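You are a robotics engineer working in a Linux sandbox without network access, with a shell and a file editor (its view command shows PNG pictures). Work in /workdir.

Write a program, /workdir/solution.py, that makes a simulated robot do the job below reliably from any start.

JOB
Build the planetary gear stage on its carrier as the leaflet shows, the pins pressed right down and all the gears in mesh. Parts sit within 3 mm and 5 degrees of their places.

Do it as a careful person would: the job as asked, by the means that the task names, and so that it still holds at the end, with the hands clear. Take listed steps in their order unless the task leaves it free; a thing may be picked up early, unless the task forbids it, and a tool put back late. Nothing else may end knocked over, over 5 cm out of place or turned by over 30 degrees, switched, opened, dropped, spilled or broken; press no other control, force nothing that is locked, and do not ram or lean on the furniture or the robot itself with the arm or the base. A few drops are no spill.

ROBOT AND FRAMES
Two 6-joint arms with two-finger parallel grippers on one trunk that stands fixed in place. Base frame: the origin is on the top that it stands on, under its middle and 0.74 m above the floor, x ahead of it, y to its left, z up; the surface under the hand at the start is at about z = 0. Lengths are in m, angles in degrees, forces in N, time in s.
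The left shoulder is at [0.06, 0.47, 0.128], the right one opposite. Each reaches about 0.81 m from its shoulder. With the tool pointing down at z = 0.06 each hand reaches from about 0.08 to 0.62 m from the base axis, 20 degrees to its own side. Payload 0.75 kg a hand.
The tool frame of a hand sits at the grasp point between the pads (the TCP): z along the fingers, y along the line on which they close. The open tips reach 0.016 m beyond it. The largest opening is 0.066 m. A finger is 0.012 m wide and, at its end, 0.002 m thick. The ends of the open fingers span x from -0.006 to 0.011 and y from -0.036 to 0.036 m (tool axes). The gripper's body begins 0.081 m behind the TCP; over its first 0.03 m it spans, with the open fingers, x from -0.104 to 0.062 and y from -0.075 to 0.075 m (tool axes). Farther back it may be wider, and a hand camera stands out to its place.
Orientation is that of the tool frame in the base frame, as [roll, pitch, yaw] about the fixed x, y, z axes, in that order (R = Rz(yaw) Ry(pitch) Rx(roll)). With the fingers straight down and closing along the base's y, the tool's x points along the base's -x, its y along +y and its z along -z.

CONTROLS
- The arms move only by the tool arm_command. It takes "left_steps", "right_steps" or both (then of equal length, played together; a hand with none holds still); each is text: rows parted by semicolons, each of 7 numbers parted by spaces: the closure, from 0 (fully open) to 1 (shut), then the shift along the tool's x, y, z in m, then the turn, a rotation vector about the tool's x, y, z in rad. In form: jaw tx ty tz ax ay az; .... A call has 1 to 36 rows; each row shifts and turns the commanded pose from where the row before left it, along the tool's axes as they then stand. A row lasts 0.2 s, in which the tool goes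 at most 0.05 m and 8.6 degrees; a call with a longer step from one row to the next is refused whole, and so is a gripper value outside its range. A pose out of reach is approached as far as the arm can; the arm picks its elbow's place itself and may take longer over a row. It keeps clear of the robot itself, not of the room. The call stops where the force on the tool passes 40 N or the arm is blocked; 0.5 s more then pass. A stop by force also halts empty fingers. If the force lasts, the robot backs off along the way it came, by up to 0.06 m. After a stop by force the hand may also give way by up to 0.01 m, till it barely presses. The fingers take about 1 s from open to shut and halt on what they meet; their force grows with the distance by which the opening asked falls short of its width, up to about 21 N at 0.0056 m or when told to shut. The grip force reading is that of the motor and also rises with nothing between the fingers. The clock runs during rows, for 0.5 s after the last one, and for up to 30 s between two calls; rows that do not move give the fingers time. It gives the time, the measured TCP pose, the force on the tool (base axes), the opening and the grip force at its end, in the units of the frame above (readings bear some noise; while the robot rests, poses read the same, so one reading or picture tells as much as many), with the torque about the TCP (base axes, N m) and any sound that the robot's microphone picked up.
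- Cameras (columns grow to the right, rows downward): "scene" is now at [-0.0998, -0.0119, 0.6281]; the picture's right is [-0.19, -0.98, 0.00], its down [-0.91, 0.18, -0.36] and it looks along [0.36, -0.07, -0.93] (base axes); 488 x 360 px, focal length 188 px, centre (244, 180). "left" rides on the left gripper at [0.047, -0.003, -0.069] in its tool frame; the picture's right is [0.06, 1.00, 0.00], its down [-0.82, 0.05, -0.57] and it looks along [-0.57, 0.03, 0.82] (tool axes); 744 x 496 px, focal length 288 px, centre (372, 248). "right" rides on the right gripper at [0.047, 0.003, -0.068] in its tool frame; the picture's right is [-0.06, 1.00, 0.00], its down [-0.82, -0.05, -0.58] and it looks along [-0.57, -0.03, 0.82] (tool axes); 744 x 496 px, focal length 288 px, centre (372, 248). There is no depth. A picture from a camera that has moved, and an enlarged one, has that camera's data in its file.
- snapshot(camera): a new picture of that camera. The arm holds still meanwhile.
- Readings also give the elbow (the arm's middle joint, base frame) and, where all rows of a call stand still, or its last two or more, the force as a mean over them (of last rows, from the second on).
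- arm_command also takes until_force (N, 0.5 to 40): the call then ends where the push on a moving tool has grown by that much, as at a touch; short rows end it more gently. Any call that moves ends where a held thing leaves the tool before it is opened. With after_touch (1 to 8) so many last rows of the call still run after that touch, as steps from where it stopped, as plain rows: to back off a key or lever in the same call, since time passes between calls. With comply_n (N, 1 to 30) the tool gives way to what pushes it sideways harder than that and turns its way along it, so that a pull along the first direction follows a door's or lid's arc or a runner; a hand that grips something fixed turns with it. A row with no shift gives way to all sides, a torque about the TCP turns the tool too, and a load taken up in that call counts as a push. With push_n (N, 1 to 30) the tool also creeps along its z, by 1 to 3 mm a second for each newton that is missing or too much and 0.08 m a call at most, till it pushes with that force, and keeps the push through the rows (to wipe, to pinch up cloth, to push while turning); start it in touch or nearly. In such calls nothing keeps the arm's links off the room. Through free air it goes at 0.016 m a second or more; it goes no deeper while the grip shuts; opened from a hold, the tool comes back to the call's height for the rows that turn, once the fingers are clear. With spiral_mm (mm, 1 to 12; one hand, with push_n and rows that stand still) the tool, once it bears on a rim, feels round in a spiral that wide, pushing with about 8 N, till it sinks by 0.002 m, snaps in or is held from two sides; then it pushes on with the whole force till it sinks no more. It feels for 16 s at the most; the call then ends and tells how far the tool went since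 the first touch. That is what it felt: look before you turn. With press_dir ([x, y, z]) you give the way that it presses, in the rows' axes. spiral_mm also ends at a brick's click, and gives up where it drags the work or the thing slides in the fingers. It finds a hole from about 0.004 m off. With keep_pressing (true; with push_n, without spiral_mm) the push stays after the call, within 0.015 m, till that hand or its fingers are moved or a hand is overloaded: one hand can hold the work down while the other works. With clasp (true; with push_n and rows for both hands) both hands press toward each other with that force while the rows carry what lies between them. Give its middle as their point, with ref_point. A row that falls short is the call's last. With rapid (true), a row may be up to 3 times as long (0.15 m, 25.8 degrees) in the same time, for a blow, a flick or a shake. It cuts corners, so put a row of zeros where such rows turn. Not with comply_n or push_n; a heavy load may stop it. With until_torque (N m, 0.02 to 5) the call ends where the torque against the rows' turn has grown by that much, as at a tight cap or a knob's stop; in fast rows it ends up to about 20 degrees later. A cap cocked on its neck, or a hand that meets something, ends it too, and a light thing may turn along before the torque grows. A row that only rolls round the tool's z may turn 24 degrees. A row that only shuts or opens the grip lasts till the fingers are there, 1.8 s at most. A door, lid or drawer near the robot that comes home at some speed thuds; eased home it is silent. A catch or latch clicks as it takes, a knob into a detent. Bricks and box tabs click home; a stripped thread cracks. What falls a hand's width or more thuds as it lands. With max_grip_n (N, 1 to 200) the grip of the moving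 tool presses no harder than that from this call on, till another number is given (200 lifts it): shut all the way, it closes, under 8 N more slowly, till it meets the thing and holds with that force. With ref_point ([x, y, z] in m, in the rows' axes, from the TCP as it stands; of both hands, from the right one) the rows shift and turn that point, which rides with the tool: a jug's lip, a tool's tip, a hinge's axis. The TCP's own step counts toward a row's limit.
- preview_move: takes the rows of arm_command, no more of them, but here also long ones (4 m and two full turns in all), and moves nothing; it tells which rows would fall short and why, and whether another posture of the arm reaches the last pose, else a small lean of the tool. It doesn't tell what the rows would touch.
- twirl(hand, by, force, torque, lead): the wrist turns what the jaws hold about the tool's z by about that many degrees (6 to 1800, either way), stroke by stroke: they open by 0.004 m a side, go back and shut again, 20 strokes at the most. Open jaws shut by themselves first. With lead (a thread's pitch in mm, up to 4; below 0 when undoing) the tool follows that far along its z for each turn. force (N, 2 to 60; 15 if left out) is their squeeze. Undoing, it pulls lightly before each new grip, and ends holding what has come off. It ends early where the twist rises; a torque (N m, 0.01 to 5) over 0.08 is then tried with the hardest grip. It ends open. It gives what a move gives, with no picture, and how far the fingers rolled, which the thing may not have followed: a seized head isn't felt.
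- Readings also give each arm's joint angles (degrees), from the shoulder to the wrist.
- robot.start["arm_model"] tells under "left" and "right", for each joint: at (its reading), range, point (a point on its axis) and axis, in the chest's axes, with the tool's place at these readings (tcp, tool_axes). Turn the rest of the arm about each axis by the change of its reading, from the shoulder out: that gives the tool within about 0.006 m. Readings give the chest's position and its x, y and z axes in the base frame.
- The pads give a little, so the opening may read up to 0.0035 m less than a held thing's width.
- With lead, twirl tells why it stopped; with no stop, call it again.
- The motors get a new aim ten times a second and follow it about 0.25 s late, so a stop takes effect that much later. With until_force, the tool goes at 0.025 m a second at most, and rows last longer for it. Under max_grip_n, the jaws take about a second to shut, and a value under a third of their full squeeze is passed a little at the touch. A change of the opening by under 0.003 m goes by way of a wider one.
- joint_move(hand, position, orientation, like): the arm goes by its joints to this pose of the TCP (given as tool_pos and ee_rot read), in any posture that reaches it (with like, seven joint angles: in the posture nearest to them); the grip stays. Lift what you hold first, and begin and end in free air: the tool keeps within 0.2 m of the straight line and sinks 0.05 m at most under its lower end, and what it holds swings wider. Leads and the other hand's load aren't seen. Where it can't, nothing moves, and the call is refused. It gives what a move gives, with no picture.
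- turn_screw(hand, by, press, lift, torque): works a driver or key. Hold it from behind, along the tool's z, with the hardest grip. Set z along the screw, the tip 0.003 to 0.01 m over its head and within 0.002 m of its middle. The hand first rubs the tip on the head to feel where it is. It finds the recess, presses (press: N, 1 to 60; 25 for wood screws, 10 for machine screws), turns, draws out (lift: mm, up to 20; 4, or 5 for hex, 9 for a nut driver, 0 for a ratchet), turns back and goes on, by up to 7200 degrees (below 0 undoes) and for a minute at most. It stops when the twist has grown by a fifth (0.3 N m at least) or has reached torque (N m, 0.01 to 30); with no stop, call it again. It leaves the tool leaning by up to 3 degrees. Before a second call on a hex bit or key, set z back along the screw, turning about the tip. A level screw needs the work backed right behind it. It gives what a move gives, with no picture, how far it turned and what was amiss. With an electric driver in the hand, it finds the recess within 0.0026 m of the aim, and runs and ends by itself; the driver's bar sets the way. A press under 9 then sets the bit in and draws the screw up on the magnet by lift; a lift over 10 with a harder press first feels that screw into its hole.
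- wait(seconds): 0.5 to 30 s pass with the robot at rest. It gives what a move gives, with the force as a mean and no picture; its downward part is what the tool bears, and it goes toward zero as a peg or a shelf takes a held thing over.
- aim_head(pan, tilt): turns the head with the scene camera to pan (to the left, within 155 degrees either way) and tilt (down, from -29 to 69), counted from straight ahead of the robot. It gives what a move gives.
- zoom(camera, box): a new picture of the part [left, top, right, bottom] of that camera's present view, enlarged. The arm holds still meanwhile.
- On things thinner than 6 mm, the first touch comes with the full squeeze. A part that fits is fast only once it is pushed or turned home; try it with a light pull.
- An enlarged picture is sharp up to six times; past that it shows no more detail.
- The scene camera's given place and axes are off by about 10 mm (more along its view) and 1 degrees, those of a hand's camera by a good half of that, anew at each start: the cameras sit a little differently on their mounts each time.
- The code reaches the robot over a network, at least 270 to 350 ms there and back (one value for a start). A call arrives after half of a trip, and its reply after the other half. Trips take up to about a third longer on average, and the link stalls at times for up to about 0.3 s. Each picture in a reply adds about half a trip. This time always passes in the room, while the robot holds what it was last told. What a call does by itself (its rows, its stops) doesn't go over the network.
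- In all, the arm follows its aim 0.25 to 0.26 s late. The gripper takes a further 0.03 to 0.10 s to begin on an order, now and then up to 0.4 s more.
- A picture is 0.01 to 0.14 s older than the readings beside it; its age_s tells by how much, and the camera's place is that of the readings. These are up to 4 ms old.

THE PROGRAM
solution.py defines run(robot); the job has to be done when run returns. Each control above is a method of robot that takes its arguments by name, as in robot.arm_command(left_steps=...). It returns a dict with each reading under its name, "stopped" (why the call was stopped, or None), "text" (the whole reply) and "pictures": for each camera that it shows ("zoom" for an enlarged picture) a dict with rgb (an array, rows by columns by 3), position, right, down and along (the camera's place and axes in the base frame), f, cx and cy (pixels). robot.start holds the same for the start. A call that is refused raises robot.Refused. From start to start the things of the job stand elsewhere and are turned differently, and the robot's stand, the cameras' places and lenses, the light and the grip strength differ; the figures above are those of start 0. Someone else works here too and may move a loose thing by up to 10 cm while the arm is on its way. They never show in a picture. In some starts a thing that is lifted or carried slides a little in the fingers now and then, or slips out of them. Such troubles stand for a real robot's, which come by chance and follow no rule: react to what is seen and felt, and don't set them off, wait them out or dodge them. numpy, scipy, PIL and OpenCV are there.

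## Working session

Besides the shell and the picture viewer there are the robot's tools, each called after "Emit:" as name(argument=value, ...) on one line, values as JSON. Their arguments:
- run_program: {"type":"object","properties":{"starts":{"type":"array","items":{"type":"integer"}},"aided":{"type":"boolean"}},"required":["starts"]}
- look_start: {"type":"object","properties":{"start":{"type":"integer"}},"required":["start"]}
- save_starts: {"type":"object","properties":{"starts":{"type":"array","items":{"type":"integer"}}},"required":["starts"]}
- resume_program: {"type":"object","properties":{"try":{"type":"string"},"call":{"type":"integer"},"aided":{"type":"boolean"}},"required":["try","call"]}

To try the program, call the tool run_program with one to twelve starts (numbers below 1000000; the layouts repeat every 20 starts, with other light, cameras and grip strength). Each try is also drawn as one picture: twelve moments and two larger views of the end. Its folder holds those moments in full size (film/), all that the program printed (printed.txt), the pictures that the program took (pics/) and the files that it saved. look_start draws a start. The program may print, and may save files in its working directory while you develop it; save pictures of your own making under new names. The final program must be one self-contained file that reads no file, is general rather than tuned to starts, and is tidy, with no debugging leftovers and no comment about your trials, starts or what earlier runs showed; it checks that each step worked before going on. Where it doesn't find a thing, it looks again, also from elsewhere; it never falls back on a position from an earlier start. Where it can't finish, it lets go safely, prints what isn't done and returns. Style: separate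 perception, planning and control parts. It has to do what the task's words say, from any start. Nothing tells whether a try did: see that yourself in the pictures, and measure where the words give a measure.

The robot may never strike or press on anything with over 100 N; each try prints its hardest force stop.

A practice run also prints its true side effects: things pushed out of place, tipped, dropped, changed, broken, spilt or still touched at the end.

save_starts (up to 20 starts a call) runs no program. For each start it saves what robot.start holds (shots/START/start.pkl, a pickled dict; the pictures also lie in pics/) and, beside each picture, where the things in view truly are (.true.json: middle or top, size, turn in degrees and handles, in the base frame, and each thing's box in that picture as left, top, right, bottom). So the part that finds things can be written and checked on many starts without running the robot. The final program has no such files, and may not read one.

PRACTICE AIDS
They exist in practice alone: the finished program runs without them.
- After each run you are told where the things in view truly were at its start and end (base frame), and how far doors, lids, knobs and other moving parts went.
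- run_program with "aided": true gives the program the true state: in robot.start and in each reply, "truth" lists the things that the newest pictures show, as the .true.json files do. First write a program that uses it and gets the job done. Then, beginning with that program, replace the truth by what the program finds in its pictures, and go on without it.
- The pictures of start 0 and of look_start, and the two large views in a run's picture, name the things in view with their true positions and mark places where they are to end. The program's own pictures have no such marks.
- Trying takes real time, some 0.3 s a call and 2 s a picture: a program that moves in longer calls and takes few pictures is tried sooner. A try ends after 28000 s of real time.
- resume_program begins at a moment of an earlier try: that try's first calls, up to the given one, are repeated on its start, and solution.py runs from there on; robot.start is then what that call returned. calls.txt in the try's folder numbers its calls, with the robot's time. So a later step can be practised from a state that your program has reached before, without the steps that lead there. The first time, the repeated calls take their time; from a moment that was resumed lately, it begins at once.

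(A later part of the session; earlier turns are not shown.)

```bash
cd /workdir; cat src/e_sight.py src/f_plan.py
```

```text
# ======================================================================================
# Perception: what is known of the bench, and what the cameras add to it
# ======================================================================================

COARSE = 0.8 * MM           # the size of a pixel at which the soft outlines of fallen parts show best
SPOT_RADIUS = 24 * MM       # how far round a spot a fallen part is sought
CONVINCING = 0.1            # a fit that is so much better than enough ends the search


class Part:
    """A part at the pose T. It rests on the "bench", in the "rack", in the "stage" or, after a fall, "astray"."""

    def __init__(self, kind, T, rest="bench"):
        self.kind, self.T, self.rest = kind, T, rest


class Bench:
    """Where things are. A part is either loose, built into the stage or in a hand."""

    def __init__(self):
        self.fixture = self.rack = None
        self.card = Shape()
        self.loose, self.built = [], []
        self.lost_at = None         # where a part went missing last

    def stage(self):
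        return [(FIXTURE, self.fixture)] + [(part.kind.shape, part.T) for part in self.built]

    def store(self):
        return [(RACK, self.rack)] + [(part.kind.shape, part.T) for part in self.loose if part.rest == "rack"]

    def things(self, without=None):
        parts = [(part.kind.shape, part.T) for part in self.loose + self.built if part is not without]
        return [(FIXTURE, self.fixture), (RACK, self.rack), (self.card, pose())] + parts

    def lacks(self, kind):
        return sum(part.kind is kind for part in self.loose + self.built) < sum(other is kind for other, _ in LEAFLET)

    def lose(self, part):
        self.loose.remove(part)
        self.lost_at = (part.T @ part.kind.middle)[:3, 3] * [1, 1, 0]

    def distance(self, points):
        """How near the points come to any thing."""
        return min(shape.distance(carry(inverse(T), points)).min() for shape, T in self.things())

    def has_room(self, kind, T):
        """Whether a part could be at T without being in the bench top or in another thing."""
        rim = [kind.wall * heading(a) for a in np.arange(0, 360, 30) * DEG]
        core = carry(T @ kind.middle, rim if kind.wall else np.outer([-0.3, 0, 0.3], UP * kind.height))
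        twins = [part.T for part in self.loose + self.built if part.kind is kind]
        return (core[:, 2].min() > -2 * MM and self.distance(core) > -3 * MM
                and all(np.linalg.norm(((T - P) @ kind.middle)[:3, 3]) > kind.radius for P in twins))

    def survey(self, overview):
        """Takes in an overview; tells whether fixture and rack are known."""
        if self.fixture is None:
            self.fixture = next((fit.T for fit in overview.find([(FIXTURE, pose())], 20 * MM, 120 * DEG, 2)
                                 if fit.score > 0.55), None)
        if self.rack is None:
            stored = [(kind, pose(slot)) for kind, slot in zip((PIN, PIN, PIN, SUN), RACK_SLOTS)]
            members = [(RACK, pose())] + [(kind.shape, T) for kind, T in stored]
            self.rack = next((fit.T for fit in overview.find(members, 15 * MM, 180 * DEG, 3) if fit.score > 0.5), None)
            if self.rack is not None:
                self.loose = [Part(kind, self.rack @ T, "rack") for kind, T in stored]
        if self.fixture is None or self.rack is None:
            return False
        self.card = overview.leaflet()
        self.loose = [part for part in self.loose if part.rest != "bench"]
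        for kind, z, count, least in ((RING, 13, 4, 0.5), (PLATE, 5, 6, 0.6), (PLANET, 13, 10, 0.66), (BUSH, 8, 12, 0.62)):
            for fit in overview.find([(kind.shape, pose())], z * MM, kind.period, count):
                if fit.score > least and self.lacks(kind) and self.has_room(kind, fit.T):
                    self.loose.append(Part(kind, fit.T))
        return True


def seek(kind, spot, sights, bench):
    """The best fit of a part that has fallen near a spot, on the bench or on other things, in any pose.

    Its score tells by how much it is better than enough.
    """
    sights = [(view.reduced(np.linalg.norm(camera[:3, 3] - spot) / COARSE), camera) for view, camera in sights]
    view, camera = sights[0]
    things, lift = bench.things(), inverse(kind.middle)
    floors = [z for z in np.arange(0, 0.06, 12 * MM)
              if not z or bench.distance([spot + UP * (z - 4 * MM)]) < max(0.7 * kind.radius, 20 * MM)]
    guesses = []
    for z, resting in itertools.product(floors, kind.resting_poses()):
        T = pose(spot + UP * z) @ resting
        outline, middle = outline_in(view, camera, [(kind.shape_at(T), lift)], T, ()), (inverse(camera) @ T)[:3, 3]
        if len(outline) > 30:
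            for shift, score in zip(*outline.best_shifts(SPOT_RADIUS * view.f / middle[2], 2, 12)):
                ray = camera[:3, :3] @ view.rays(view.pixels(middle) + shift)[0]
                guesses.append((score, pose(camera[:3, 3] + ray * (T[2, 3] - camera[2, 3]) / ray[2], T[:3, :3])))
    best, tried = Fit(None), []
    for _, T in sorted(guesses, key=lambda guess: -guess[0]):
        shape = kind.shape_at(T)
        alike = [np.linalg.norm((T - P)[:3, 3]) for P in tried if kind.shape_at(P) is shape]
        if len(alike) < 14 and sum(gap < 10 * MM for gap in alike) < 4 and bench.has_room(kind, T @ lift):
            tried.append(T)
            fit = fit_shapes(sights, [(shape, lift)], T, spread(4 * MM, 6 * DEG, 6 * MM),
                             [(solid, P, -3 * MM) for solid, P in things], reach=0.04, draws=2)
            if fit.score - shape.enough > best.score and fit.count > 45 and bench.has_room(kind, fit.T @ lift):
                best = Fit(fit.T @ lift, fit.covariance, fit.score - shape.enough, fit.count)
    return best


class Eye:
    """The camera of one hand."""

    def __init__(self, arm, bench):
        self.arm, self.bench = arm, bench
        self.view = None

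    def find_mount(self, view):
        """Finds how the camera sits on the hand from the fingers that it shows; tells whether it did."""
        arm = self.arm
        fit = fit_shapes([(view, arm.reported_mount)], [(finger_shape(arm.width), pose())], pose(),
                         spread(9 * MM, 0.5 * DEG), search=0.15, reach=0.1, draws=12)
        if fit.score > 0.75:
            arm.mount = inverse(fit.T) @ arm.reported_mount
        return fit.score > 0.75

    def look(self, at=None, zoom=2.0):
        """Takes a picture, enlarged round a point if one is given."""
        box = None
        if at is not None:
            whole = self.arm.first_view
            half = whole.size / zoom / 2
            middle = np.clip(whole.pixels(carry(inverse(self.arm.camera), at)), half, whole.size - half)
            box = [int(round(value)) for value in (*(middle - half), *(middle + half))]
        self.view = self.arm.look(box)

    def _in_hand(self):
        """What rides with the hand and can hide other things."""
        arm = self.arm
        if arm.part is None:
            return [(finger_shape(arm.width), arm.hand, 1 * MM)]
        return [(finger_shape(arm.part.kind.width), arm.hand, 1 * MM), (arm.part.kind.shape, arm.hand @ arm.grip, 1 * MM)]

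    def locate_hand(self, landmarks, lasting=True, doubt=None):
        """Corrects the hand's pose by the landmarks in the picture; tells whether they were found."""
        arm, hand = self.arm, self.arm.hand
        members = [(shape, inverse(hand) @ T) for shape, T in landmarks]
        prior = 2 * arm.calibration.doubt(arm.q) + spread(1.5 * MM, 0.6 * DEG)
        if len(arm.calibration.sightings) < 1:
            fit = fit_shapes([(self.view, arm.camera)], members, hand, spread(12 * MM, 2 * DEG), self._in_hand(),
                             search=0.16, reach=0.04, draws=10)
        else:
            fit = fit_shapes([(self.view, arm.camera)], members, hand, prior, self._in_hand(), search=0.05, reach=0.02)
        if fit.score < 0.45 or fit.count < 40:
            return False
        covariance = fit.covariance if doubt is None else fit.covariance + doubt
        arm.calibration.learn(arm.q, hand @ inverse(fit.T) @ hand, covariance, lasting)
        return True

    def find(self, part, shift, rise, tilt):
        """The pose of a part that is off its known one by about so much, or None."""
        kind, shape, camera = part.kind, part.kind.shape_at(part.T), self.arm.camera
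        hiding = self._in_hand() + [(solid, T, -1 * MM if solid is RACK or part.rest == "astray" else 0.5 * MM)
                                    for solid, T in self.bench.things(without=part)]
        distance = np.linalg.norm((camera - part.T)[:3, 3])
        view = self.view.reduced(distance / COARSE) if shape is kind.lying else self.view
        prior = spread(shift, tilt, rise, 5 * DEG if kind.period else 3 * DEG * math.sin(lean(part.T)))
        fit = fit_shapes([(view, camera)], [(shape, inverse(kind.middle))], part.T @ kind.middle, prior, hiding,
                         search=2.5 * shift / distance, draws=2)
        return fit.T @ inverse(kind.middle) if fit.score > shape.enough else None

    def find_held(self):
        """Fits the pose of the held part in the hand; it may have slid or swung between the fingers."""
        arm, kind = self.arm, self.arm.part.kind
        hiding = [(finger_shape(min(kind.width, arm.width + 2 * MM)), pose(), 0.3 * MM)]
        hiding += [(shape, inverse(arm.hand) @ T, -0.5 * MM) for shape, T in self.bench.stage()]

        def fit_near(grip, slid, draws):
            shift = np.array([2 * slid, 0.7, 2 * slid]) * MM
            turn = np.array([4 if kind.wall else 1.5, 3 * slid, 3 * slid if kind.period or kind.wall else 0.01]) * DEG
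            held = inverse(pose(PAD)) @ grip
            fit = fit_shapes([(self.view, arm.mount)], [(kind.shape, held)], pose(PAD), np.diag(np.r_[shift, turn] ** 2),
                             hiding, search=0.04 * slid, draws=draws)
            return Fit(fit.T @ held, fit.covariance, fit.score, fit.count)

        near, far = fit_near(arm.grip, 1, 4), fit_near(fit_near(arm.grip, 3, 20).T, 1, 0)
        return far if far.score > near.score + 0.05 and far.count > 0.6 * near.count else near

    def tooth_phase(self, kind, T):
        """The phase of a gear at T, as a complex number that is the nearer to length 1 the clearer it is."""
        view, camera, points = self.view, self.arm.camera, carry(T, kind.teeth.points)
        aside = np.cross(T[:3, 2], unit(points - T[:3, 3])) * MM
        pixels = np.stack([view.pixels(carry(inverse(camera), points + side * aside)) for side in (-1, 0, 1)])
        seen = view.contains(pixels).all(0)
        for shape, place, *_ in self._in_hand() + self.bench.stage():
            back = inverse(place)
            seen &= ~shape.hides(carry(back, points + 0.5 * MM * UP), (back @ camera)[:3, 3], 0)
        left, middle, right = np.log(view.sample(view.channels[..., 0], pixels) + 1)
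        total = (saturate(middle - np.maximum(left, right)) * seen) @ np.exp(1j * kind.teeth.phases)
        turn = bearing((inverse(self.bench.fixture) @ T)[:3, 0])
        return total / (abs(total) + 12) * np.exp(1j * kind.teeth.count * turn)

    def turn_to_mesh(self):
        """How far the held part has to turn for its teeth to suit the planets in the stage."""
        arm, kind = self.arm, self.arm.part.kind
        planets = [part for part in self.bench.built if part.kind is PLANET]
        if not (kind.teeth and planets):
            return 0.0
        wanted = sum(self.tooth_phase(PLANET, planet.T) for planet in planets)
        return float(np.angle(wanted * np.conj(self.tooth_phase(kind, arm.hand @ arm.grip)))) / kind.teeth.count


# ======================================================================================
# Planning: grasps, places, viewpoints and routes
# ======================================================================================

# Balls round the gripper's rail, its cameras, its body and the wrist: centre and radius in the hand's frame.
GRIPPER = np.array([(0, y, -92, 16) for y in (-60, -30, 0, 30, 60)] + [(32, y, -90, 16) for y in (-32, 32)]
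                   + [(47, 0, -80, 16), (-80, 0, -125, 28), (-45, 0, -125, 28), (0, 0, -130, 36), (0, 0, -200, 40)]) * MM
YAWS = np.arange(0, 360, 7.5) * DEG
TILTS = np.array([0, 10, -10, 20, -20, 30, -30]) * DEG
STEEP_TILTS = np.array([-40, -47, -54, -61, -68, 47, 54, 61]) * DEG      # for standing a toppled part up


def grasp(kind, yaw, tilt):
    """The hand's pose in the frame of a part that it holds; a steep grasp is nearer to the fingertips."""
    pad = pose((0, kind.wall, kind.grip + FINGERTIP[2] - PAD[2]), about_y(math.pi + tilt))
    return upright(0, 0, 0, yaw) @ pad @ pose(-PAD - UP * (1.5 * MM if abs(tilt) > 35 * DEG else 0))


def hand_balls(width, kind=None, grip=None):
    """Balls that stand for the hand with its fingers this far apart, and for a part that it holds."""
    balls = [GRIPPER]
    for z in (18, 12, 5, -5, -17, -35, -60):
        corners = finger_corners(width, z * MM).reshape(-1, 3)
        points = np.r_[corners, (corners[[0, 1, 4, 5]] + corners[[2, 3, 6, 7]]) / 2]
        balls.append(np.c_[points, np.full(len(points), (0.5 + 0.05 * (18 - z)) * MM)])
    if kind is not None:
        rim = [kind.radius * heading(a) + UP * z for a in np.arange(0, 360, 15) * DEG for z in (0, kind.height)]
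        balls.append(np.c_[carry(grip, rim), np.zeros(len(rim))])
    return np.vstack(balls)


def clearance(balls, solids):
    """The least gap between each set of balls (sets x balls x 4) and the placed solids."""
    flat = balls.reshape(-1, 4)
    gaps = np.min([shape.distance(carry(inverse(T), flat[:, :3])) for shape, T in solids], 0) - flat[:, 3]
    return gaps.reshape(balls.shape[:2]).min(1)


def placed(balls, poses):
    return np.array([np.c_[carry(T, balls[:, :3]), balls[:, 3]] for T in poses])


class Planner:
    def __init__(self, bench):
        self.bench = bench

    def room(self, arm, joints, poses, balls, without=None):
        """Gaps to the things and the bench top, and to the robot itself, at each of the hand's poses."""
        hand = placed(balls, poses)
        things = np.minimum(clearance(hand, self.bench.things(without)), (hand[..., 2] - hand[..., 3]).min(1))
        chains = [arm.linkage.chain(q) for q in joints]
        forearm = np.array([np.c_[np.linspace(points[2], points[3], 6), [35 * MM] * 6] for _, points, _ in chains])
        as_read = placed(GRIPPER, [T for T, _, _ in chains])
        return things, clearance(np.concatenate([hand, forearm, as_read], 1), [(STAND, pose())])

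    def costs(self, arm, poses, width, lift, without=None, overlap=0.0):
        """How ill each pose of the hand suits, when it has to be reached from lift above."""
        costs = np.full(len(poses), np.inf)
        low = np.array([arm.calibration.joints(T, 1) for T in poses])
        high = np.array([arm.calibration.joints(raised(T, lift), 1) for T in poses])
        good = [k for k in range(len(poses)) if arm.linkage.allows(low[k]) and arm.linkage.allows(high[k])]
        if good:
            q, poses = low[good], [poses[k] for k in good]
            things, stand = self.room(arm, q, poses, hand_balls(width), without)
            stand = np.minimum(stand, self.room(arm, high[good], [raised(T, lift) for T in poses], GRIPPER)[1])
            stretch = np.maximum(55 * DEG - np.minimum(q[:, 2], high[good, 2]), 0) / (12 * DEG)
            cramp = np.maximum(20 * DEG - np.minimum(q - arm.linkage.LOW, arm.linkage.HIGH - q).min(1), 0) / (7 * DEG)
            cost = (np.maximum(4 * MM - things, 0) / (1.5 * MM)) ** 2 + (np.maximum(20 * MM - stand, 0) / (8 * MM)) ** 2
            cost += stretch ** 2 + cramp ** 2 + (q[:, 3] / (45 * DEG)) ** 2 + (q[:, 5] / (120 * DEG)) ** 2
            costs[good] = np.where(np.minimum(things, stand) > -overlap, cost, np.inf)
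        return costs

    def pick_costs(self, arm, part, grasps):
        """How ill each grasp suits for picking a part up; after a fall the fingers may graze what it lies on."""
        slack = 3 * MM if part.rest == "astray" else 0
        poses = [raised(part.T @ G, slack) for G in grasps]
        costs = self.costs(arm, poses, part.kind.opening, 0.06, part, slack)
        return (costs + [(T[2, 1] / 0.25) ** 2 for T in poses]
                + 4 * np.linalg.norm((part.T[:3, 3] - arm.linkage.shoulder)[:2]))

    def choose_grasp(self, arms, parts, places, tilts):
        """The arm, the part and the grasp that suit best both for the pick and for one of the places."""
        kind, best = parts[0].kind, (np.inf, None, None, None)
        for tilt, arm in itertools.product(tilts, arms):
            leaning = (abs(tilt - tilts[0]) / (10 * DEG)) ** 1.5
            grasps = [grasp(kind, yaw, tilt) for yaw in YAWS]
            picks = [leaning + self.pick_costs(arm, part, grasps) for part in parts if leaning < best[0]]
            if picks and np.min(picks) < best[0]:
                puts = np.min([self.costs(arm, [T @ G for G in grasps], kind.width + 6 * MM, kind.hover) for T in places], 0)
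                costs = np.array(picks) + (np.tile(puts.reshape(3, -1).min(0), 3) if kind.period else puts.min())
                if costs.min() < best[0]:
                    part, yaw = np.unravel_index(costs.argmin(), costs.shape)
                    best = (costs.min(), arm, parts[part], grasps[yaw])
        return best[1:]

    def handier_end_up(self, pin, arms):
        """Of the two like poses of a lying pin, the one whose top is easier to grasp from."""
        twins = [Part(PIN, pin.T @ PIN.middle @ pose(rotation=about_y(turn)) @ inverse(PIN.middle), pin.rest)
                 for turn in (0, math.pi)]
        grasps = [grasp(PIN, yaw, STEEP_TILTS[1]) for yaw in YAWS]
        return min(twins, key=lambda twin: min(self.pick_costs(arm, twin, grasps, pin).min() for arm in arms)).T

    def place_costs(self, arm, poses):
        kind = arm.part.kind
        return self.costs(arm, poses, kind.width + 6 * MM, kind.hover, overlap=4 * MM)

    def choose_place(self, arm, places):
        """The pose of the hand that suits best for bringing its part to one of the places."""
        turns = np.arange(3) * arm.part.kind.period if arm.part.kind.period else YAWS
        poses = [T @ upright(0, 0, 0, turn) @ inverse(arm.grip) for T in places for turn in turns]
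        costs = self.place_costs(arm, poses)
        return poses[costs.argmin()] if np.isfinite(costs.min()) else None

    def free_places(self, kind, near):
        """Roomy places on the bench, near a point, for standing a part on."""
        spots = np.array([(x, y, 0) for x in np.arange(0.12, 0.33, 0.05) for y in np.arange(-0.3, 0.31, 0.05)])
        room = np.array([self.bench.distance([spot + UP * 7 * MM]) for spot in spots]) - kind.radius
        costs = np.linalg.norm(spots - near, axis=1) - 4 * np.minimum(room, 0.06) + (room < 10 * MM)
        return [pose(spot) for spot in spots[np.argsort(costs)[:8]]]

    def viewpoint(self, arm, target, height, turn=0.0):
        """A pose from which the hand's camera shows the target, turned about so much from the arm's line."""
        line = bearing(target - arm.linkage.shoulder)
        choices = [(yaw, tilt) for yaw in np.arange(-90, 91, 15) * DEG for tilt in TILTS[::2]]
        poses = [pose(target, about_z(line + yaw) @ about_y(math.pi + tilt)) @ pose((0.3 * height, 0, -height))
                 for yaw, tilt in choices]
        costs = self.costs(arm, poses, WIDEST, 0.0)
        costs += [((yaw - turn) / (30 * DEG)) ** 2 + (tilt / (15 * DEG)) ** 2 for yaw, tilt in choices]
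        return poses[costs.argmin()] if np.isfinite(costs.min()) else None

    def route(self, arm, goal, margin):
        """Joint readings that take the hand up, across at the lowest clear height, and down to the goal.

        On the way across the arm may tuck itself in, and swerve away from the robot's stand.
        """
        balls = hand_balls(arm.width) if arm.part is None else hand_balls(arm.width, arm.part.kind, arm.grip)
        ends = [arm.hand, goal]
        options = itertools.product(np.arange(0, 0.3, 0.015), (0, 0.05, 0.1, 0.16), (0, 0.04, 0.09))
        for rise, tuck, swerve in sorted(options, key=lambda option: np.dot(option, (1, 0.5, 0.5))):
            height = min(T[2, 3] for T in ends) + rise
            tops = [raised(T, max(height - T[2, 3], 0)) for T in ends]
            outs = [(T[:3, 3] - arm.linkage.shoulder) * [1, 1, 0] for T in tops]
            shifts = [[swerve, 0, 0] - unit(out) * np.clip(np.linalg.norm(out) - 0.25, 0, tuck) for out in outs]
            between = [nudged(T, np.r_[shift, 0, 0, 0]) for T, shift in zip(tops, shifts)]
            stops = [arm.calibration.joints(T, 2) for T in (tops[0], *between, tops[1])]
            if not all(map(arm.linkage.allows, stops)):
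                continue
            across = [q for a, b in zip(stops, stops[1:]) for q in arm.swing(a, b)] or stops[-1:]
            things, stand = self.room(arm, across, [arm.calibration.hand(q) for q in across], balls)
            if things.min() > margin and stand.min() > min(stand[0], stand[-1], 12 * MM) - 2 * MM:
                return arm.line(tops[0]) + across + arm.line(goal, start=tops[1])
        return None
```

```bash
cd /workdir; cat src/g_linkage.py src/h_arm.py
```

```text
# ======================================================================================
# Control: the arm's linkage and its calibration
# ======================================================================================

class Linkage:
    """Waist, shoulder, elbow, forearm roll, wrist pitch and wrist roll, with the elbow up."""

    UPPER_ARM = np.array([0.0596, 0.0, 0.300])
    FOREARM, HAND = 0.300, 0.1997
    LOW = np.array([-170, -100, 16, -100, -95, -170]) * DEG
    HIGH = np.array([170, 67, 170, 100, 122, 170]) * DEG

    def __init__(self, shoulder):
        self.shoulder = np.array(shoulder, float)

    def chain(self, q):
        """The tool's pose, and a point and the axis of each joint."""
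        waist = about_z(q[0])
        forearm = waist @ about_y(q[1] + q[2])
        rolled = forearm @ about_z(q[3])
        tool = rolled @ about_y(q[4]) @ about_z(q[5])
        elbow = self.shoulder + waist @ about_y(q[1]) @ self.UPPER_ARM
        wrist = elbow + self.FOREARM * forearm[:, 2]
        points = np.array([self.shoulder, self.shoulder, elbow, wrist, wrist, wrist])
        axes = np.array([UP, waist[:, 1], waist[:, 1], forearm[:, 2], rolled[:, 1], tool[:, 2]])
        return pose(wrist + self.HAND * tool[:, 2], tool), points, axes

    def forward(self, q):
        return self.chain(q)[0]

    def jacobian(self, q, point):
        _, points, axes = self.chain(q)
        return np.c_[np.cross(axes, point - points), axes].T

    def joints(self, T):
        """Joint angles for a tool pose; a pose out of reach gives the stretched arm."""
        wrist = T[:3, 3] - self.HAND * T[:3, 2] - self.shoulder
        out, upper = math.hypot(wrist[0], wrist[1]), np.linalg.norm(self.UPPER_ARM)
        bend = math.acos(np.clip((wrist @ wrist - upper ** 2 - self.FOREARM ** 2) / (2 * upper * self.FOREARM), -1, 1))
        rise = math.atan2(out, wrist[2]) - math.atan2(self.FOREARM * math.sin(bend), upper + self.FOREARM * math.cos(bend))
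        crank = math.atan2(self.UPPER_ARM[0], self.UPPER_ARM[2])
        R = (about_z(bearing(wrist)) @ about_y(rise + bend)).T @ T[:3, :3]
        return np.array([bearing(wrist), rise - crank, bend + crank, bearing(R[:, 2]),
                         math.acos(np.clip(R[2, 2], -1, 1)), math.atan2(R[2, 1], -R[2, 0])])

    def allows(self, q):
        return bool((q > self.LOW).all() and (q < self.HIGH).all())

    def load(self, q):
        """The torque of the arm's own weight on each joint."""
        T, points, axes = self.chain(q)
        elbow, wrist = points[2], points[3]
        masses = [(1, 0.8, (self.shoulder + elbow) / 2), (2, 0.35, elbow + 0.35 * (wrist - elbow)),
                  (3, 0.45, elbow + 0.8 * (wrist - elbow)), (4, 0.15, wrist + 0.04 * T[:3, 2]),
                  (5, 0.6, wrist + 0.1 * T[:3, 2] - 0.01 * T[:3, 0])]
        torque = np.zeros(6)
        for last, mass, centre in masses:
            lever = centre - points[:last + 1]
            torque[:last + 1] += 9.81 * mass * (lever[:, 0] * axes[:last + 1, 1] - lever[:, 1] * axes[:last + 1, 0])
        return torque


class Calibration:
    """Where a hand truly is at given joint readings, learnt from its camera's views of the fixture.

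    Its values are the joints' offsets, the give of shoulder and elbow under load, the shift of the
    arm's base, and the shift and turn of the hand on the wrist.
    """

    USUAL = np.r_[np.zeros(6), -0.03 * DEG, -0.2 * DEG, np.zeros(9)]
    DEVIATION = np.r_[[2.5 * DEG] * 6, 0.05 * DEG, 0.15 * DEG, [2 * MM] * 3, [1.5 * MM] * 3, [0.5 * DEG] * 3]
    NOISE = spread(0.4 * MM, 0.15 * DEG)

    def __init__(self, linkage):
        self.linkage = linkage
        self.values, self.covariance = self.USUAL.copy(), np.diag(self.DEVIATION ** 2)
        self.sightings = []
        self.latest = None          # joints of the latest sighting, and what the model missed there

    def model(self, q, load):
        """The hand's pose, and its change with the values."""
        bent = q + self.values[:6]
        bent[1:3] += self.values[6:8] * load[1:3]
        flange, points, axes = self.linkage.chain(bent)
        T = flange @ nudged(pose(), self.values[11:])
        joints = np.c_[np.cross(axes, T[:3, 3] - points), axes].T
        T[:3, 3] += self.values[8:11]
        return T, np.c_[joints, joints[:, 1:3] * load[1:3], np.eye(6, 3), np.kron(np.eye(2), flange[:3, :3])]

    def hand(self, q):
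        T = self.model(q, self.linkage.load(q))[0]
        if self.latest is None:
            return T
        there, missed = self.latest
        return nudged(T, missed * math.exp(-np.sum(((q - there)[:5] / (20 * DEG)) ** 2)))

    def doubt(self, q):
        slopes = self.model(q, self.linkage.load(q))[1]
        return slopes @ self.covariance @ slopes.T + self.NOISE

    def joints(self, T, rounds=3):
        """The joint readings at which the hand is at T."""
        aim = T
        for _ in range(rounds):
            q = self.linkage.joints(aim)
            aim = nudged(self.linkage.forward(q), difference(T, self.hand(q)))
        return self.linkage.joints(aim)

    def learn(self, q, T, covariance, lasting=True):
        """Takes in a sighting of the hand; one made under load holds only until the next."""
        load = self.linkage.load(q)
        if lasting:
            self.sightings.append((q, load, T, np.linalg.inv(covariance + self.NOISE)))
            for _ in range(3):
                self._improve()
        self.latest = (q, difference(T, self.model(q, load)[0]))

    def _improve(self):
        information = np.diag(self.DEVIATION ** -2.0)
        pull = information @ (self.USUAL - self.values)
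        for q, load, seen, weight in self.sightings:
            T, slopes = self.model(q, load)
            error = difference(seen, T)
            if len(self.sightings) > 3:
                weight = weight / (1 + error @ weight @ error / 30)
            information = information + slopes.T @ weight @ slopes
            pull = pull + slopes.T @ weight @ error
        self.covariance = np.linalg.inv(information)
        self.values = self.values + self.covariance @ pull


# ======================================================================================
# Control: moving a soft arm whose joints stick
# ======================================================================================

class Trouble(Exception):
    """A step didn't work out."""


class Arm:
    """One arm, moved by its joints. Poses of the hand are true ones, by the arm's calibration.

    A joint moves only once its command leads it by more than its friction takes up, so the arm
    keeps track of each joint's lead, and turns it round at once where the joint is to turn round.
    """

    SAG = np.array([0, -0.17, -0.15, 0, 0, 0]) * DEG                  # per N m of load
    FRICTION = np.array([0.19, 0.26, 0.08, 0.19, 0.21, 0.18]) * DEG
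    FRICTION_PER_LOAD = np.array([0, 0.07, 0.08, 0, 0, 0]) * DEG
    STIFFNESS = np.array([200.0, 140, 100, 30, 37, 10])             # N m / rad
    ROW_SHIFT, ROW_TURN, ROWS = 0.045, 8 * DEG, 36

    def __init__(self, robot, name):
        self.robot, self.name = robot, name
        shoulder = np.array(robot.start["arm_model"][name]["point"][1]) + robot.start["chest position"]
        self.linkage = Linkage(shoulder)
        self.calibration = Calibration(self.linkage)
        self.lead, self.closure = np.zeros(6), 0.0
        self.heard = ""
        self.part = self.grip = None        # the held part, and its pose in the hand
        self._read(robot.start)
        self.first_view = View(robot.start["pictures"][name])
        self.reported_mount = inverse(self.linkage.forward(self.q)) @ self.first_view.reported
        self.mount = self.reported_mount

    def _read(self, reply):
        rotation = Rotation.from_euler("xyz", reply[self.name + "_ee_rot"], degrees=True).as_matrix()
        self.q = self.linkage.joints(pose(reply[self.name + "_tool_pos"], rotation))
        self.width, self.force = reply[self.name + "_gripper_width"], np.array(reply[self.name + "_force"])

    @property
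    def hand(self):
        return self.calibration.hand(self.q)

    @property
    def camera(self):
        return self.hand @ self.mount

    def _friction(self, q):
        return self.FRICTION + self.FRICTION_PER_LOAD * np.abs(self.linkage.load(q))

    def _balance(self, q):
        """The command that holds the arm at q with no help from friction."""
        return q + self.SAG * self.linkage.load(q)

    def _rows(self, commands):
        rows = []
        for a, b in zip(commands, commands[1:]):
            step = difference(self.linkage.forward(b), self.linkage.forward(a))
            parts = int(1.1 * max(np.linalg.norm(step[:3]) / self.ROW_SHIFT, np.linalg.norm(step[3:]) / self.ROW_TURN)) + 1
            poses = [self.linkage.forward(a + (b - a) * k / parts) for k in range(parts + 1)]
            for step in (inverse(A) @ B for A, B in zip(poses, poses[1:])):
                rows.append(" ".join(f"{value:.6f}" for value in (self.closure, *step[:3, 3], *rotvec(step))))
        return rows

    def _send(self, commands):
        """Plays joint commands from the present one on; tells whether all were played."""
        rows = self._rows([self._balance(self.q) + self.lead] + list(commands))
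        calls = -(-len(rows) // self.ROWS)
        for k in range(calls):
            steps = "; ".join(rows[k * len(rows) // calls:(k + 1) * len(rows) // calls])
            reply = self.robot.arm_command(**{self.name + "_steps": steps})
            self._read(reply)
            self.heard += str(reply.get("heard", ""))
            if reply["stopped"] or any("out of reach" in key for key in reply):
                self.lead = -self.SAG * self.linkage.load(self.q)
                return False
        self.lead = commands[-1] - self._balance(self.q)
        return True

    def follow(self, path, push=None):
        """Goes through joint readings, a row for each; push holds the force to bear down with at each."""
        if not len(path):
            return True
        commands, start, way = [], self.q, np.zeros(6)
        for k, (before, q) in enumerate(zip([start] + list(path), path)):
            way = np.clip(way + (q - before) / self._friction(q) * 2, -1, 1)
            way[1] = way[1] if push is None else 1
            commands.append(self._balance(q) + way * self._friction(q))
            if push is not None:
                point = PAD if self.part is None else self.grip[:3, 3]
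                commands[-1] -= push[k] * self.linkage.jacobian(q, carry(self.linkage.forward(q), point))[2] / self.STIFFNESS
        if not self._send(commands + commands[-1:]):
            return False
        if push is None:
            friction = self._friction(self.q)
            due = np.where(np.abs(way) > 0.99, way * friction, np.clip(self.lead, -friction, friction))
            self.lead += (0.6 if np.abs(self.q - start).max() > 5 * DEG else 0.35) * (due - self.lead)
        return True

    def line(self, T, pace=0.02, start=None):
        """Joint readings along the straight line to T, with a gentle start and end."""
        start = self.hand if start is None else start
        step = difference(T, start)
        length = max(np.linalg.norm(step[:3]), np.linalg.norm(step[3:]) / (250 * DEG))
        count = math.ceil(1.5 * length / pace - 1e-3)
        return [self.calibration.joints(nudged(start, step * ease((k + 1) / count))) for k in range(count)]

    def swing(self, a, b):
        """Joint readings on the even way from a to b."""
        pace = np.array([3, 3, 3, 4, 4, 5]) * DEG * (1 if self.part is None else 0.7)
        count = math.ceil((np.abs(b - a) / pace).max() - 0.05)
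        return [a + (b - a) * ease((k + 1) / count) for k in range(count)]

    def move(self, T, pace=0.02):
        return self.follow(self.line(T, pace))

    def set_fingers(self, width):
        self.closure = float(np.clip(1 - width / WIDEST, 0, 1))
        return self._send([self._balance(self.q) + self.lead] * 2)

    def miss(self, T, point):
        """What is left between hand and T, at a point of the hand, once the shoulder alone has levelled them.

        Also gives the turn of the shoulder that this takes, and the joints' effect on the point.
        """
        q = self.q.copy()
        for _ in range(3):
            hand = self.calibration.hand(q)
            slopes = self.linkage.jacobian(q, carry(self.linkage.forward(q), point))
            error = np.r_[carry(T, point) - carry(hand, point), rotvec(T @ inverse(hand))]
            q[1] += error[2] / slopes[2, 1]
        return error, q[1] - self.q[1], slopes

    def poise(self, T, point, height, tolerance, spin=1.0 * DEG, tries=8):
        """Comes to rest some height over T, so that lowering the shoulder alone brings a point home.

        Large errors go to the whole arm; small ones go to the wrist, which moves more finely.
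        """
        if tries and np.linalg.norm(difference(T, self.hand)[3:]) > 4 * DEG:
            self.move(raised(T, max(carry(self.hand, point)[2] - carry(T, point)[2], height)), 0.008)
        for left in range(tries, -1, -1):
            error, turn, slopes = self.miss(T, point)
            rise = -turn * slopes[2, 1] - height
            off, tilt = np.linalg.norm(error[:2]), np.linalg.norm(error[3:5])
            height_suits = -max(0.4 * height, 1 * MM) < rise < max(height, 1 * MM)
            if off < tolerance and tilt < 0.8 * DEG and abs(error[5]) < spin and height_suits:
                return True
            if not left:
                break
            step = np.zeros(6)
            weights = np.r_[[1 / (0.1 * MM)] * 3, [1 / DEG] * 2, 1 / spin]
            step[[1, 3, 4, 5]] = np.linalg.lstsq(slopes[:, [1, 3, 4, 5]] * weights[:, None], error * weights, rcond=None)[0]
            if np.linalg.norm((error - slopes @ step)[3:5]) > 0.6 * DEG:
                step = np.linalg.solve(slopes, error)
            step[1] = 0 if height_suits and not step[2] else step[1] + turn + height / slopes[2, 1]
            step[np.abs(step) < np.array([0.03, 0, 0.03, 0.3 * tolerance / 0.2 / DEG, 0.3 * tolerance / 0.2 / DEG, 0.2]) * DEG] = 0
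            if not self.follow([self.q + step]):
                return False
        return False

    def dip(self, T, point):
        """Lowers a point of the hand to its height at T by the shoulder alone."""
        turn = self.miss(T, point)[1]
        shares = (0.25, 0.45, 0.6, 0.72, 0.82, 0.91, 1)
        return self.follow([self.q + np.eye(6)[1] * turn * share for share in shares], np.zeros(len(shares)))

    def lower(self, T, force=0.0):
        """Goes slowly down to T, and bears on it with a force."""
        path = self.line(T, 0.005) + [self.calibration.joints(T)]
        return self.follow(path, force * np.linspace(0, 1, len(path)) ** 2)

    def wriggle(self, T, point, force, shift, turn):
        """Bears down while the wrist takes a point of the hand round its place at T, and turns it to and fro."""
        hand = self.hand
        error = np.r_[carry(T, point) - carry(hand, point), rotvec(T @ inverse(hand))]
        slopes = self.linkage.jacobian(self.q, carry(self.linkage.forward(self.q), point))[:, 3:]
        weights = np.array([1 / (0.3 * MM), 1 / (0.3 * MM), 0, 1 / DEG, 1 / DEG, 1 / DEG])
        gain = np.linalg.pinv(slopes * weights[:, None]) * weights
        path = []
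        for share in np.linspace(0, 1, 20):
            circle = shift * math.sqrt(math.sin(math.pi * share)) * heading(4 * math.pi * share)
            path.append(self.q + np.r_[0, 0, 0, gain @ (error + np.r_[circle, 0, 0, turn * math.sin(2 * math.pi * share)])])
        return self.follow(path, force * np.minimum(np.linspace(0.25, 5, len(path)), 1))

    def look(self, box=None):
        """A picture of the hand's camera, or of a box in it; the joint readings are brought up to date."""
        reply = self.robot.snapshot(camera=self.name) if box is None else self.robot.zoom(camera=self.name, box=box)
        view = View(next(iter(reply["pictures"].values())))
        command = self._balance(self.q) + self.lead
        self.q = self.linkage.joints(view.reported @ inverse(self.reported_mount))
        self.lead = command - self._balance(self.q)
        return view
```

```bash
cd /workdir; cat src/i_skills.py src/j_main.py
```

```text
# ======================================================================================
# Control: the steps of the job
# ======================================================================================

class Worker:
    """One arm with its camera, and what it can do."""

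    def __init__(self, robot, name, bench, planner):
        self.arm = Arm(robot, name)
        self.eye = Eye(self.arm, bench)
        self.bench, self.planner = bench, planner
        self.parked = False

    @property
    def calibrated(self):
        return len(self.arm.calibration.sightings) >= 3

    def _rest_pose(self, turn):
        return pose(self.arm.linkage.shoulder * [1, 1, 0] + 0.3 * heading(turn) + 0.33 * UP,
                    about_z(turn) @ about_y(math.pi))

    def park(self):
        """Takes the arm up and out of the head camera's view."""
        arm = self.arm
        if not self.parked:
            if arm.hand[2, 3] < 0.2:
                self.travel(self._rest_pose(arm.q[0]))
            stops = [arm.q] + [arm.linkage.joints(self._rest_pose(turn)) for turn in (arm.q[0], 0)]
            arm.follow([q for a, b in zip(stops, stops[1:]) for q in arm.swing(a, b)])
            self.parked = True

    def travel(self, goal, margin=15 * MM):
        self.parked = False
        routes = () if goal is None else (self.planner.route(self.arm, goal, gap) for gap in (margin, 4 * MM))
        route = next((route for route in routes if route is not None), None)
        if route is None:
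            raise Trouble(f"the {self.arm.name} arm finds no clear way")
        if not self.arm.follow(route):
            raise Trouble(f"the {self.arm.name} arm was stopped on its way")

    def calibrate(self):
        """Learns the camera's mount from the fingers, and the joints' errors from views of the fixture."""
        arm, eye = self.arm, self.eye
        mounted = eye.find_mount(arm.first_view)
        for height, turn in ((0.17, 0), (0.12, 40), (0.12, -40), (0.15, 20), (0.2, -20), (0.15, -30), (0.1, 0)):
            self.travel(self.planner.viewpoint(arm, carry(self.bench.fixture, UP * 26 * MM), height, turn * DEG), 40 * MM)
            eye.look()
            mounted = mounted or eye.find_mount(eye.view)
            if mounted:
                eye.locate_hand(self.bench.stage())
            if self.calibrated:
                return
        raise Trouble(f"the {arm.name} hand's camera doesn't find the fixture")

    def look_for(self, kind, spot):
        """Looks at a spot from two sides; gives the best fit of a part that has fallen there or near by."""
        sights, best = [], Fit(None)
        self.arm.set_fingers(WIDEST)
        for turn in (55, -55):
            self.travel(self.planner.viewpoint(self.arm, spot, 0.13, turn * DEG), 40 * MM)
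            self.eye.look(spot, 1.5)
            sights.append((self.eye.view, self.arm.camera))
        for step in sorted(itertools.product((-1, 0, 1), (-1, 0, 1), [0]), key=np.linalg.norm):
            if best.score < CONVINCING:
                fit = seek(kind, spot + 1.8 * SPOT_RADIUS * np.array(step), sights, self.bench)
                best = fit if fit.score > best.score else best
        return best

    def _sight(self, part, shift):
        """Finds where a loose part is, as this arm has to reach for it."""
        self.eye.look()
        if part.rest in ("rack", "stage"):
            self.eye.locate_hand(self.bench.store() if part.rest == "rack" else self.bench.stage(),
                                 doubt=spread(1 * MM, 0.3 * DEG))
        standing = lean(part.T) < 5 * DEG
        shift, rise = (1 * MM, 0.5 * MM) if part.rest == "rack" else (shift, 3 * MM)
        T = self.eye.find(part, shift, rise, 0.7 * DEG if standing else 2 * DEG)
        if T is None:
            self.bench.lose(part)
            raise Trouble(f"the {part.kind.name} isn't where it was")
        part.T = levelled(T, part.kind.height / 2) if standing else T

    def holds(self):
        """Whether the fingers are shut on their part."""
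        arm = self.arm
        return arm.part is not None and arm.part.kind.width - 5 * MM < arm.width < arm.part.kind.width + 3 * MM

    def pick(self, part, grasp):
        arm, kind = self.arm, part.kind
        arm.set_fingers(kind.opening)
        self.travel(raised(part.T @ grasp, 0.06))
        self._sight(part, 6 * MM)
        if not arm.move(raised(part.T @ grasp, 6 * MM)):
            raise Trouble(f"the hand was stopped on its way to the {kind.name}")
        self._sight(part, 2 * MM)
        arm.poise(part.T @ grasp, PAD, 0, 1.2 * MM, 2 * DEG, tries=4)
        arm.part, arm.grip = part, inverse(arm.hand) @ part.T
        arm.grip[1, 3] = inverse(grasp)[1, 3]
        self.bench.loose.remove(part)
        arm.set_fingers(0)
        lift = kind.hover if part.rest == "stage" else 25 * MM
        if not (self.holds() and arm.move(raised(arm.hand, lift), 0.008) and self.holds()):
            self.bench.lose(self.release(kind.opening))
            raise Trouble(f"the {kind.name} wasn't picked up")

    def _sight_grip(self):
        """Brings the held part's pose in the hand up to date from a close view; tells whether it was seen."""
        arm = self.arm
        self.eye.look(carry(arm.hand @ arm.grip, np.zeros(3)), 1.0 if arm.part.kind.wall else 1.6)
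        fit = self.eye.find_held()
        if fit.score > 0.4:
            arm.grip = fit.T
        return fit.score > 0.4

    def _seated(self, home):
        """The hand's pose that has the held part at home, turned as little as may be."""
        arm, period = self.arm, self.arm.part.kind.period
        turn = bearing((inverse(home) @ levelled(arm.hand @ arm.grip))[:3, 0])
        turn = round(turn / period) * period if period else turn + self.eye.turn_to_mesh()
        return home @ upright(0, 0, 0, turn) @ inverse(arm.grip)

    def _aim(self, home):
        """Poises the held part over its first guide; gives the hand's pose for the seated part."""
        arm, kind = self.arm, self.arm.part.kind
        for k in range(5):
            if not self._sight_grip():
                raise Trouble(f"the {kind.name} isn't seen in the hand")
            if not self.eye.locate_hand(self.bench.stage(), lasting=k < 2):
                raise Trouble(f"the place for the {kind.name} isn't seen")
            seated, foot = self._seated(home), arm.grip[:3, 3]
            if np.isinf(self.planner.place_costs(arm, [seated])[0]):
                raise Trouble(f"the {kind.name} has slid in the fingers")
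            entry = raised(seated, kind.gates[0] - 1 * MM)
            if k and arm.poise(entry, foot, 4 * MM, (0.8 + 0.15 * k) * MM, 1.2 * kind.play, tries=0):
                break
            arm.poise(entry, foot, 4 * MM, 0.7 * MM, 0.7 * kind.play, tries=4)
        return seated

    def _short_of(self, seated):
        foot = self.arm.grip[:3, 3]
        return carry(self.arm.hand, foot)[2] - carry(seated, foot)[2]

    def _work_down(self, seated, height):
        """Wriggles the part until it is no more than this height over its seat; tells whether it is."""
        arm = self.arm
        for force, shift in ((2.0, 1.2 * MM), (3.0, 2.0 * MM)):
            if self.holds() and self._short_of(seated) > height:
                arm.wriggle(seated, arm.grip[:3, 3], force, shift, 1.5 * arm.part.kind.play)
        return self.holds() and self._short_of(seated) <= height

    def _feed(self, seated):
        """Feels the part into one guide after the other, never far beyond where it can stop."""
        arm, gates = self.arm, self.arm.part.kind.gates
        for gate in gates:
            if gate == gates[0]:
                arm.dip(raised(seated, gate - 6 * MM), arm.grip[:3, 3])
            elif self._short_of(seated) > gate - 4 * MM:
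                arm.lower(raised(seated, gate - 6 * MM))
            if not self._work_down(seated, gate - 3 * MM):
                return False
        arm.lower(seated, 3.0)
        self._work_down(seated, 2 * MM)
        return self.holds() and self._short_of(seated) < gates[-1] - 5 * MM

    def place(self, home):
        """Brings the held part home in the stage and lets go of it there."""
        arm, kind = self.arm, self.arm.part.kind
        goal = self.planner.choose_place(arm, [home])
        self.travel(None if goal is None else raised(goal, kind.hover), 10 * MM)
        for _ in range(3):
            seated = self._aim(home)
            arm.heard = ""
            if self._feed(seated):
                break
            if not self.holds():
                raise Trouble(f"the {kind.name} slipped out of the fingers")
            arm.move(raised(seated, kind.gates[0] + 6 * MM), 0.008)
        else:
            raise Trouble(f"the {kind.name} doesn't go down")
        for force in (4.5, 7.0):
            if kind is PIN and "snap" not in arm.heard:
                arm.wriggle(seated, arm.grip[:3, 3], force, 1 * MM, 5 * DEG)
        part = self.release(kind.width + 6 * MM)
        part.rest = "stage"
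        return part

    def set_down(self):
        """Stands the held part on a free place of the bench or, failing that, on what is under it."""
        arm, kind = self.arm, self.arm.part.kind
        goal = self.planner.choose_place(arm, self.planner.free_places(kind, arm.hand[:3, 3]))
        try:
            self.travel(None if goal is None else raised(goal, 25 * MM), 10 * MM)
            self._sight_grip()
            standing = levelled(arm.hand @ arm.grip)
            arm.move(raised(standing, 12 * MM - standing[2, 3]) @ inverse(arm.grip), 0.008)
        except Trouble as trouble:
            print(f"Setting the {kind.name} down on the spot: {trouble}.")
        goal = arm.hand
        while self.holds() and self._short_of(goal) < 2.5 * MM and (goal @ arm.grip)[2, 3] > -12 * MM:
            goal = raised(goal, -4 * MM)
            arm.lower(goal, 1.0)
        self.release(kind.opening).rest = "astray"

    def release(self, width):
        """Lets go of the part, which is loose from then on, and rises until the fingertips are over it."""
        arm, kind = self.arm, self.arm.part.kind
        arm.follow([arm.q])
        arm.set_fingers(width)
        part, arm.part = arm.part, None
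        part.T = arm.hand @ arm.grip
        self.bench.loose.append(part)
        arm.move(raised(arm.hand, max(kind.hover, kind.height + 12 * MM) - kind.grip), 0.008)
        return part

    def inspect(self, part, home):
        """Looks at a loose part in the stage; tells whether it sits at home."""
        kind = part.kind
        self.arm.set_fingers(min(kind.opening + 10 * MM, WIDEST))
        self.eye.look(home[:3, 3], 1.0 if kind.wall else 1.6)
        self.eye.locate_hand(self.bench.stage() + [(kind.shape, home)] * (kind is PLATE), lasting=False)
        part.T = home
        T = self.eye.find(part, 0.3 * MM, 3 * MM, 2 * DEG)
        if T is None:
            self.bench.lose(part)
            raise Trouble(f"the {kind.name} isn't seen in its place")
        part.T = T
        return np.linalg.norm(((T - home) @ kind.middle)[:3, 3]) < 2.5 * MM and lean(T) < 4 * DEG

    def press(self, pin):
        """Presses a pin down with the shut fingertips until it snaps."""
        arm = self.arm
        downward = turn_between(arm.hand[:3, 2], -UP) @ arm.hand[:3, :3]
        touch = pose(carry(pin.T, UP * pin.kind.height), downward) @ pose(-FINGERTIP)
        arm.move(raised(touch, 10 * MM), 0.008)
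        arm.set_fingers(0)
        arm.poise(touch, FINGERTIP, 3 * MM, 1.0 * MM, 5 * DEG, tries=4)
        arm.dip(raised(touch, -2 * MM), FINGERTIP)
        for force in (6.0, 10.0, 15.0):
            if "snap" not in arm.heard:
                touch = raised(touch, carry(arm.hand, FINGERTIP)[2] - carry(touch, FINGERTIP)[2])
                arm.follow([arm.calibration.joints(touch)] * 6, force * np.array([0.5, 0.7, 0.9, 1, 1, 1]))
        arm.follow([arm.q])
        arm.move(raised(arm.hand, 12 * MM), 0.008)

    def finish(self, part, home):
        """Checks that a part sits at home, and presses a pin that hasn't snapped; tells whether it is built in."""
        seated = self.inspect(part, home)
        if part.kind is PIN and not (seated and "snap" in self.arm.heard):
            self.press(part)
            seated = self.inspect(part, home)
        if seated:
            part.T, part.rest = home, "stage"
            self.bench.loose.remove(part)
            self.bench.built.append(part)
        return seated


class Job:
    """Shares the steps out to the arms, and decides what to do when one goes wrong."""

    def __init__(self, robot):
        self.robot, self.bench = robot, Bench()
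        self.planner = Planner(self.bench)
        self.workers = [Worker(robot, name, self.bench, self.planner) for name in ("left", "right")]
        self.gazes = itertools.cycle([(0, 69), (14, 69), (-14, 69), (0, 58)])

    def survey(self):
        """Looks the bench over in enlarged pictures of the head camera, each time from another side."""
        for worker in self.workers:
            worker.park()
        pan, tilt = next(self.gazes)
        self.robot.aim_head(pan=pan, tilt=tilt)
        whole = View(self.robot.snapshot(camera="scene")["pictures"]["scene"])
        corners = [(x, y, 0) for x in BENCH_AREA[:, 0] for y in BENCH_AREA[:, 1]]
        corners = whole.pixels(carry(inverse(whole.reported), corners))
        low, high = np.maximum(corners.min(0), 2), np.minimum(corners.max(0), whole.size - 2)
        xs, ys = (np.linspace(a, b, count).astype(int).tolist() for a, b, count in zip(low, high, (4, 3)))
        boxes = [[left - 2, top - 2, right + 2, bottom + 2]
                 for left, right in zip(xs, xs[1:]) for top, bottom in zip(ys, ys[1:])]
        overview = Overview(View(stitch([self.robot.zoom(camera="scene", box=box)["pictures"]["zoom"] for box in boxes])))
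        self.bench.survey(overview)
        return overview

    def take_turn(self, worker):
        """Makes room for an arm, and has it calibrated before its first step."""
        for other in self.workers:
            if other is not worker:
                other.park()
        if not worker.calibrated:
            worker.calibrate()
        return worker

    def nearest(self, point):
        return self.take_turn(min(self.workers, key=lambda worker: np.linalg.norm(worker.arm.linkage.shoulder - point)))

    def likely_spots(self):
        """Where a missing part may be: where it was lost, where the bench shows something strange, in the stage."""
        if self.bench.lost_at is not None:
            yield self.bench.lost_at
        yield from self.survey().strange_spots(self.bench.things())[:5]
        yield self.bench.fixture[:3, 3]

    def search(self, kind):
        best = Fit(None)
        for spot in self.likely_spots():
            if not self.bench.lacks(kind):
                return
            try:
                best = max(best, self.nearest(spot).look_for(kind, spot), key=lambda fit: fit.score)
            except Trouble as trouble:
                print(f"Looking elsewhere: {trouble}.")
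            if best.score > CONVINCING:
                break
        if best.T is not None:
            self.bench.loose.append(Part(kind, best.T, "astray"))

    def pick(self, parts, places, tilts):
        """Has the arm that suits best pick up one of the parts; gives its worker, or None if none can."""
        arm, part, grasp = self.planner.choose_grasp([worker.arm for worker in self.workers], parts, places, tilts)
        if arm is None:
            return None
        worker = next(worker for worker in self.workers if worker.arm is arm)
        if not worker.calibrated:
            self.take_turn(worker)
            return self.pick(parts, places, tilts)
        self.take_turn(worker).pick(part, grasp)
        return worker

    def stand_up(self, part):
        """Moves a part that can't be taken straight to the stage onto a free place, upright."""
        places = self.planner.free_places(part.kind, part.T[:3, 3])
        if part.kind is PIN and lean(part.T) > 45 * DEG:
            part.T = self.planner.handier_end_up(part, [worker.arm for worker in self.workers])
        worker = self.pick([part], places, STEEP_TILTS if lean(part.T) > 50 * DEG else TILTS)
        if worker is None:
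            self.bench.lose(part)
            raise Trouble(f"neither arm can take hold of the {part.kind.name}")
        worker.set_down()

    def fetch(self, kind, home):
        """Has a part of this kind picked up, a stray one first; gives the worker that holds it."""
        parts = [part for part in self.bench.loose if part.kind is kind]
        parts = [part for part in parts if part.rest in ("stage", "astray")] or parts
        if not parts:
            raise Trouble(f"no loose {kind.name} is found")
        worker = self.pick(parts, [home], TILTS) if lean(parts[0].T) < 50 * DEG else None
        if worker is None:
            self.stand_up(parts[0])
            worker = self.pick(self.bench.loose[-1:], [home], TILTS)
        if worker is None:
            raise Trouble(f"neither arm can take the {kind.name} to its place")
        return worker

    def is_home(self, kind, home):
        """Looks again, from elsewhere, at a loose part that may be at home already; tells whether it is."""
        for part in self.bench.loose:
            if part.kind is kind and np.linalg.norm((part.T - home)[:3, 3]) < 6 * MM:
                worker, top = self.nearest(home[:3, 3]), carry(home, UP * kind.height)
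                worker.travel(self.planner.viewpoint(worker.arm, top, 0.05, 40 * DEG))
                return worker.finish(part, home)
        return False

    def install(self, kind, home):
        worker = next((worker for worker in self.workers if worker.holds()), None)
        if worker is None:
            if self.bench.lacks(kind):
                self.search(kind)
            if self.is_home(kind, home):
                return
            worker = self.fetch(kind, home)
        if not worker.finish(worker.place(home), home):
            raise Trouble(f"the {kind.name} doesn't sit in its place")

    def recover(self, put_down):
        """After trouble: a part that has fallen is looked for; one that is still held may be put down."""
        for worker in self.workers:
            if worker.arm.part is not None:
                worker.arm.set_fingers(0)
                if not worker.holds():
                    self.bench.lose(worker.release(worker.arm.part.kind.opening))
                    self.survey()
                elif put_down:
                    worker.set_down()

    def step(self, kind, home):
        for attempt in range(8):
            try:
                self.recover(put_down=attempt in (2, 4, 6))
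                return self.install(kind, home)
            except Trouble as trouble:
                print(f"Trying again: {trouble}.")
        raise Trouble(f"the {kind.name} couldn't be fitted")

    def build(self):
        for _ in range(4):
            if self.bench.fixture is None or self.bench.rack is None:
                self.survey()
        if self.bench.fixture is None or self.bench.rack is None:
            raise Trouble("the fixture or the rack isn't found")
        for kind, spot in LEAFLET:
            self.step(kind, self.bench.fixture @ pose(spot + UP * kind.seat))

    def clear_away(self):
        """Puts down what is still held, and takes both hands away from the work."""
        for worker in self.workers:
            try:
                if worker.holds():
                    worker.set_down()
                worker.park()
            except (Trouble, self.robot.Refused) as trouble:
                print(f"The {worker.arm.name} arm isn't parked: {trouble}.")


def run(robot):
    job = Job(robot)
    try:
        job.build()
    except (Trouble, robot.Refused) as trouble:
        print(f"Giving up: {trouble}.")
    finally:
        job.clear_away()
    left = [kind.name for kind, _ in LEAFLET[len(job.bench.built):]]
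    print("Not fitted: " + ", ".join(left) + "." if left else "The gear stage is built.")
```

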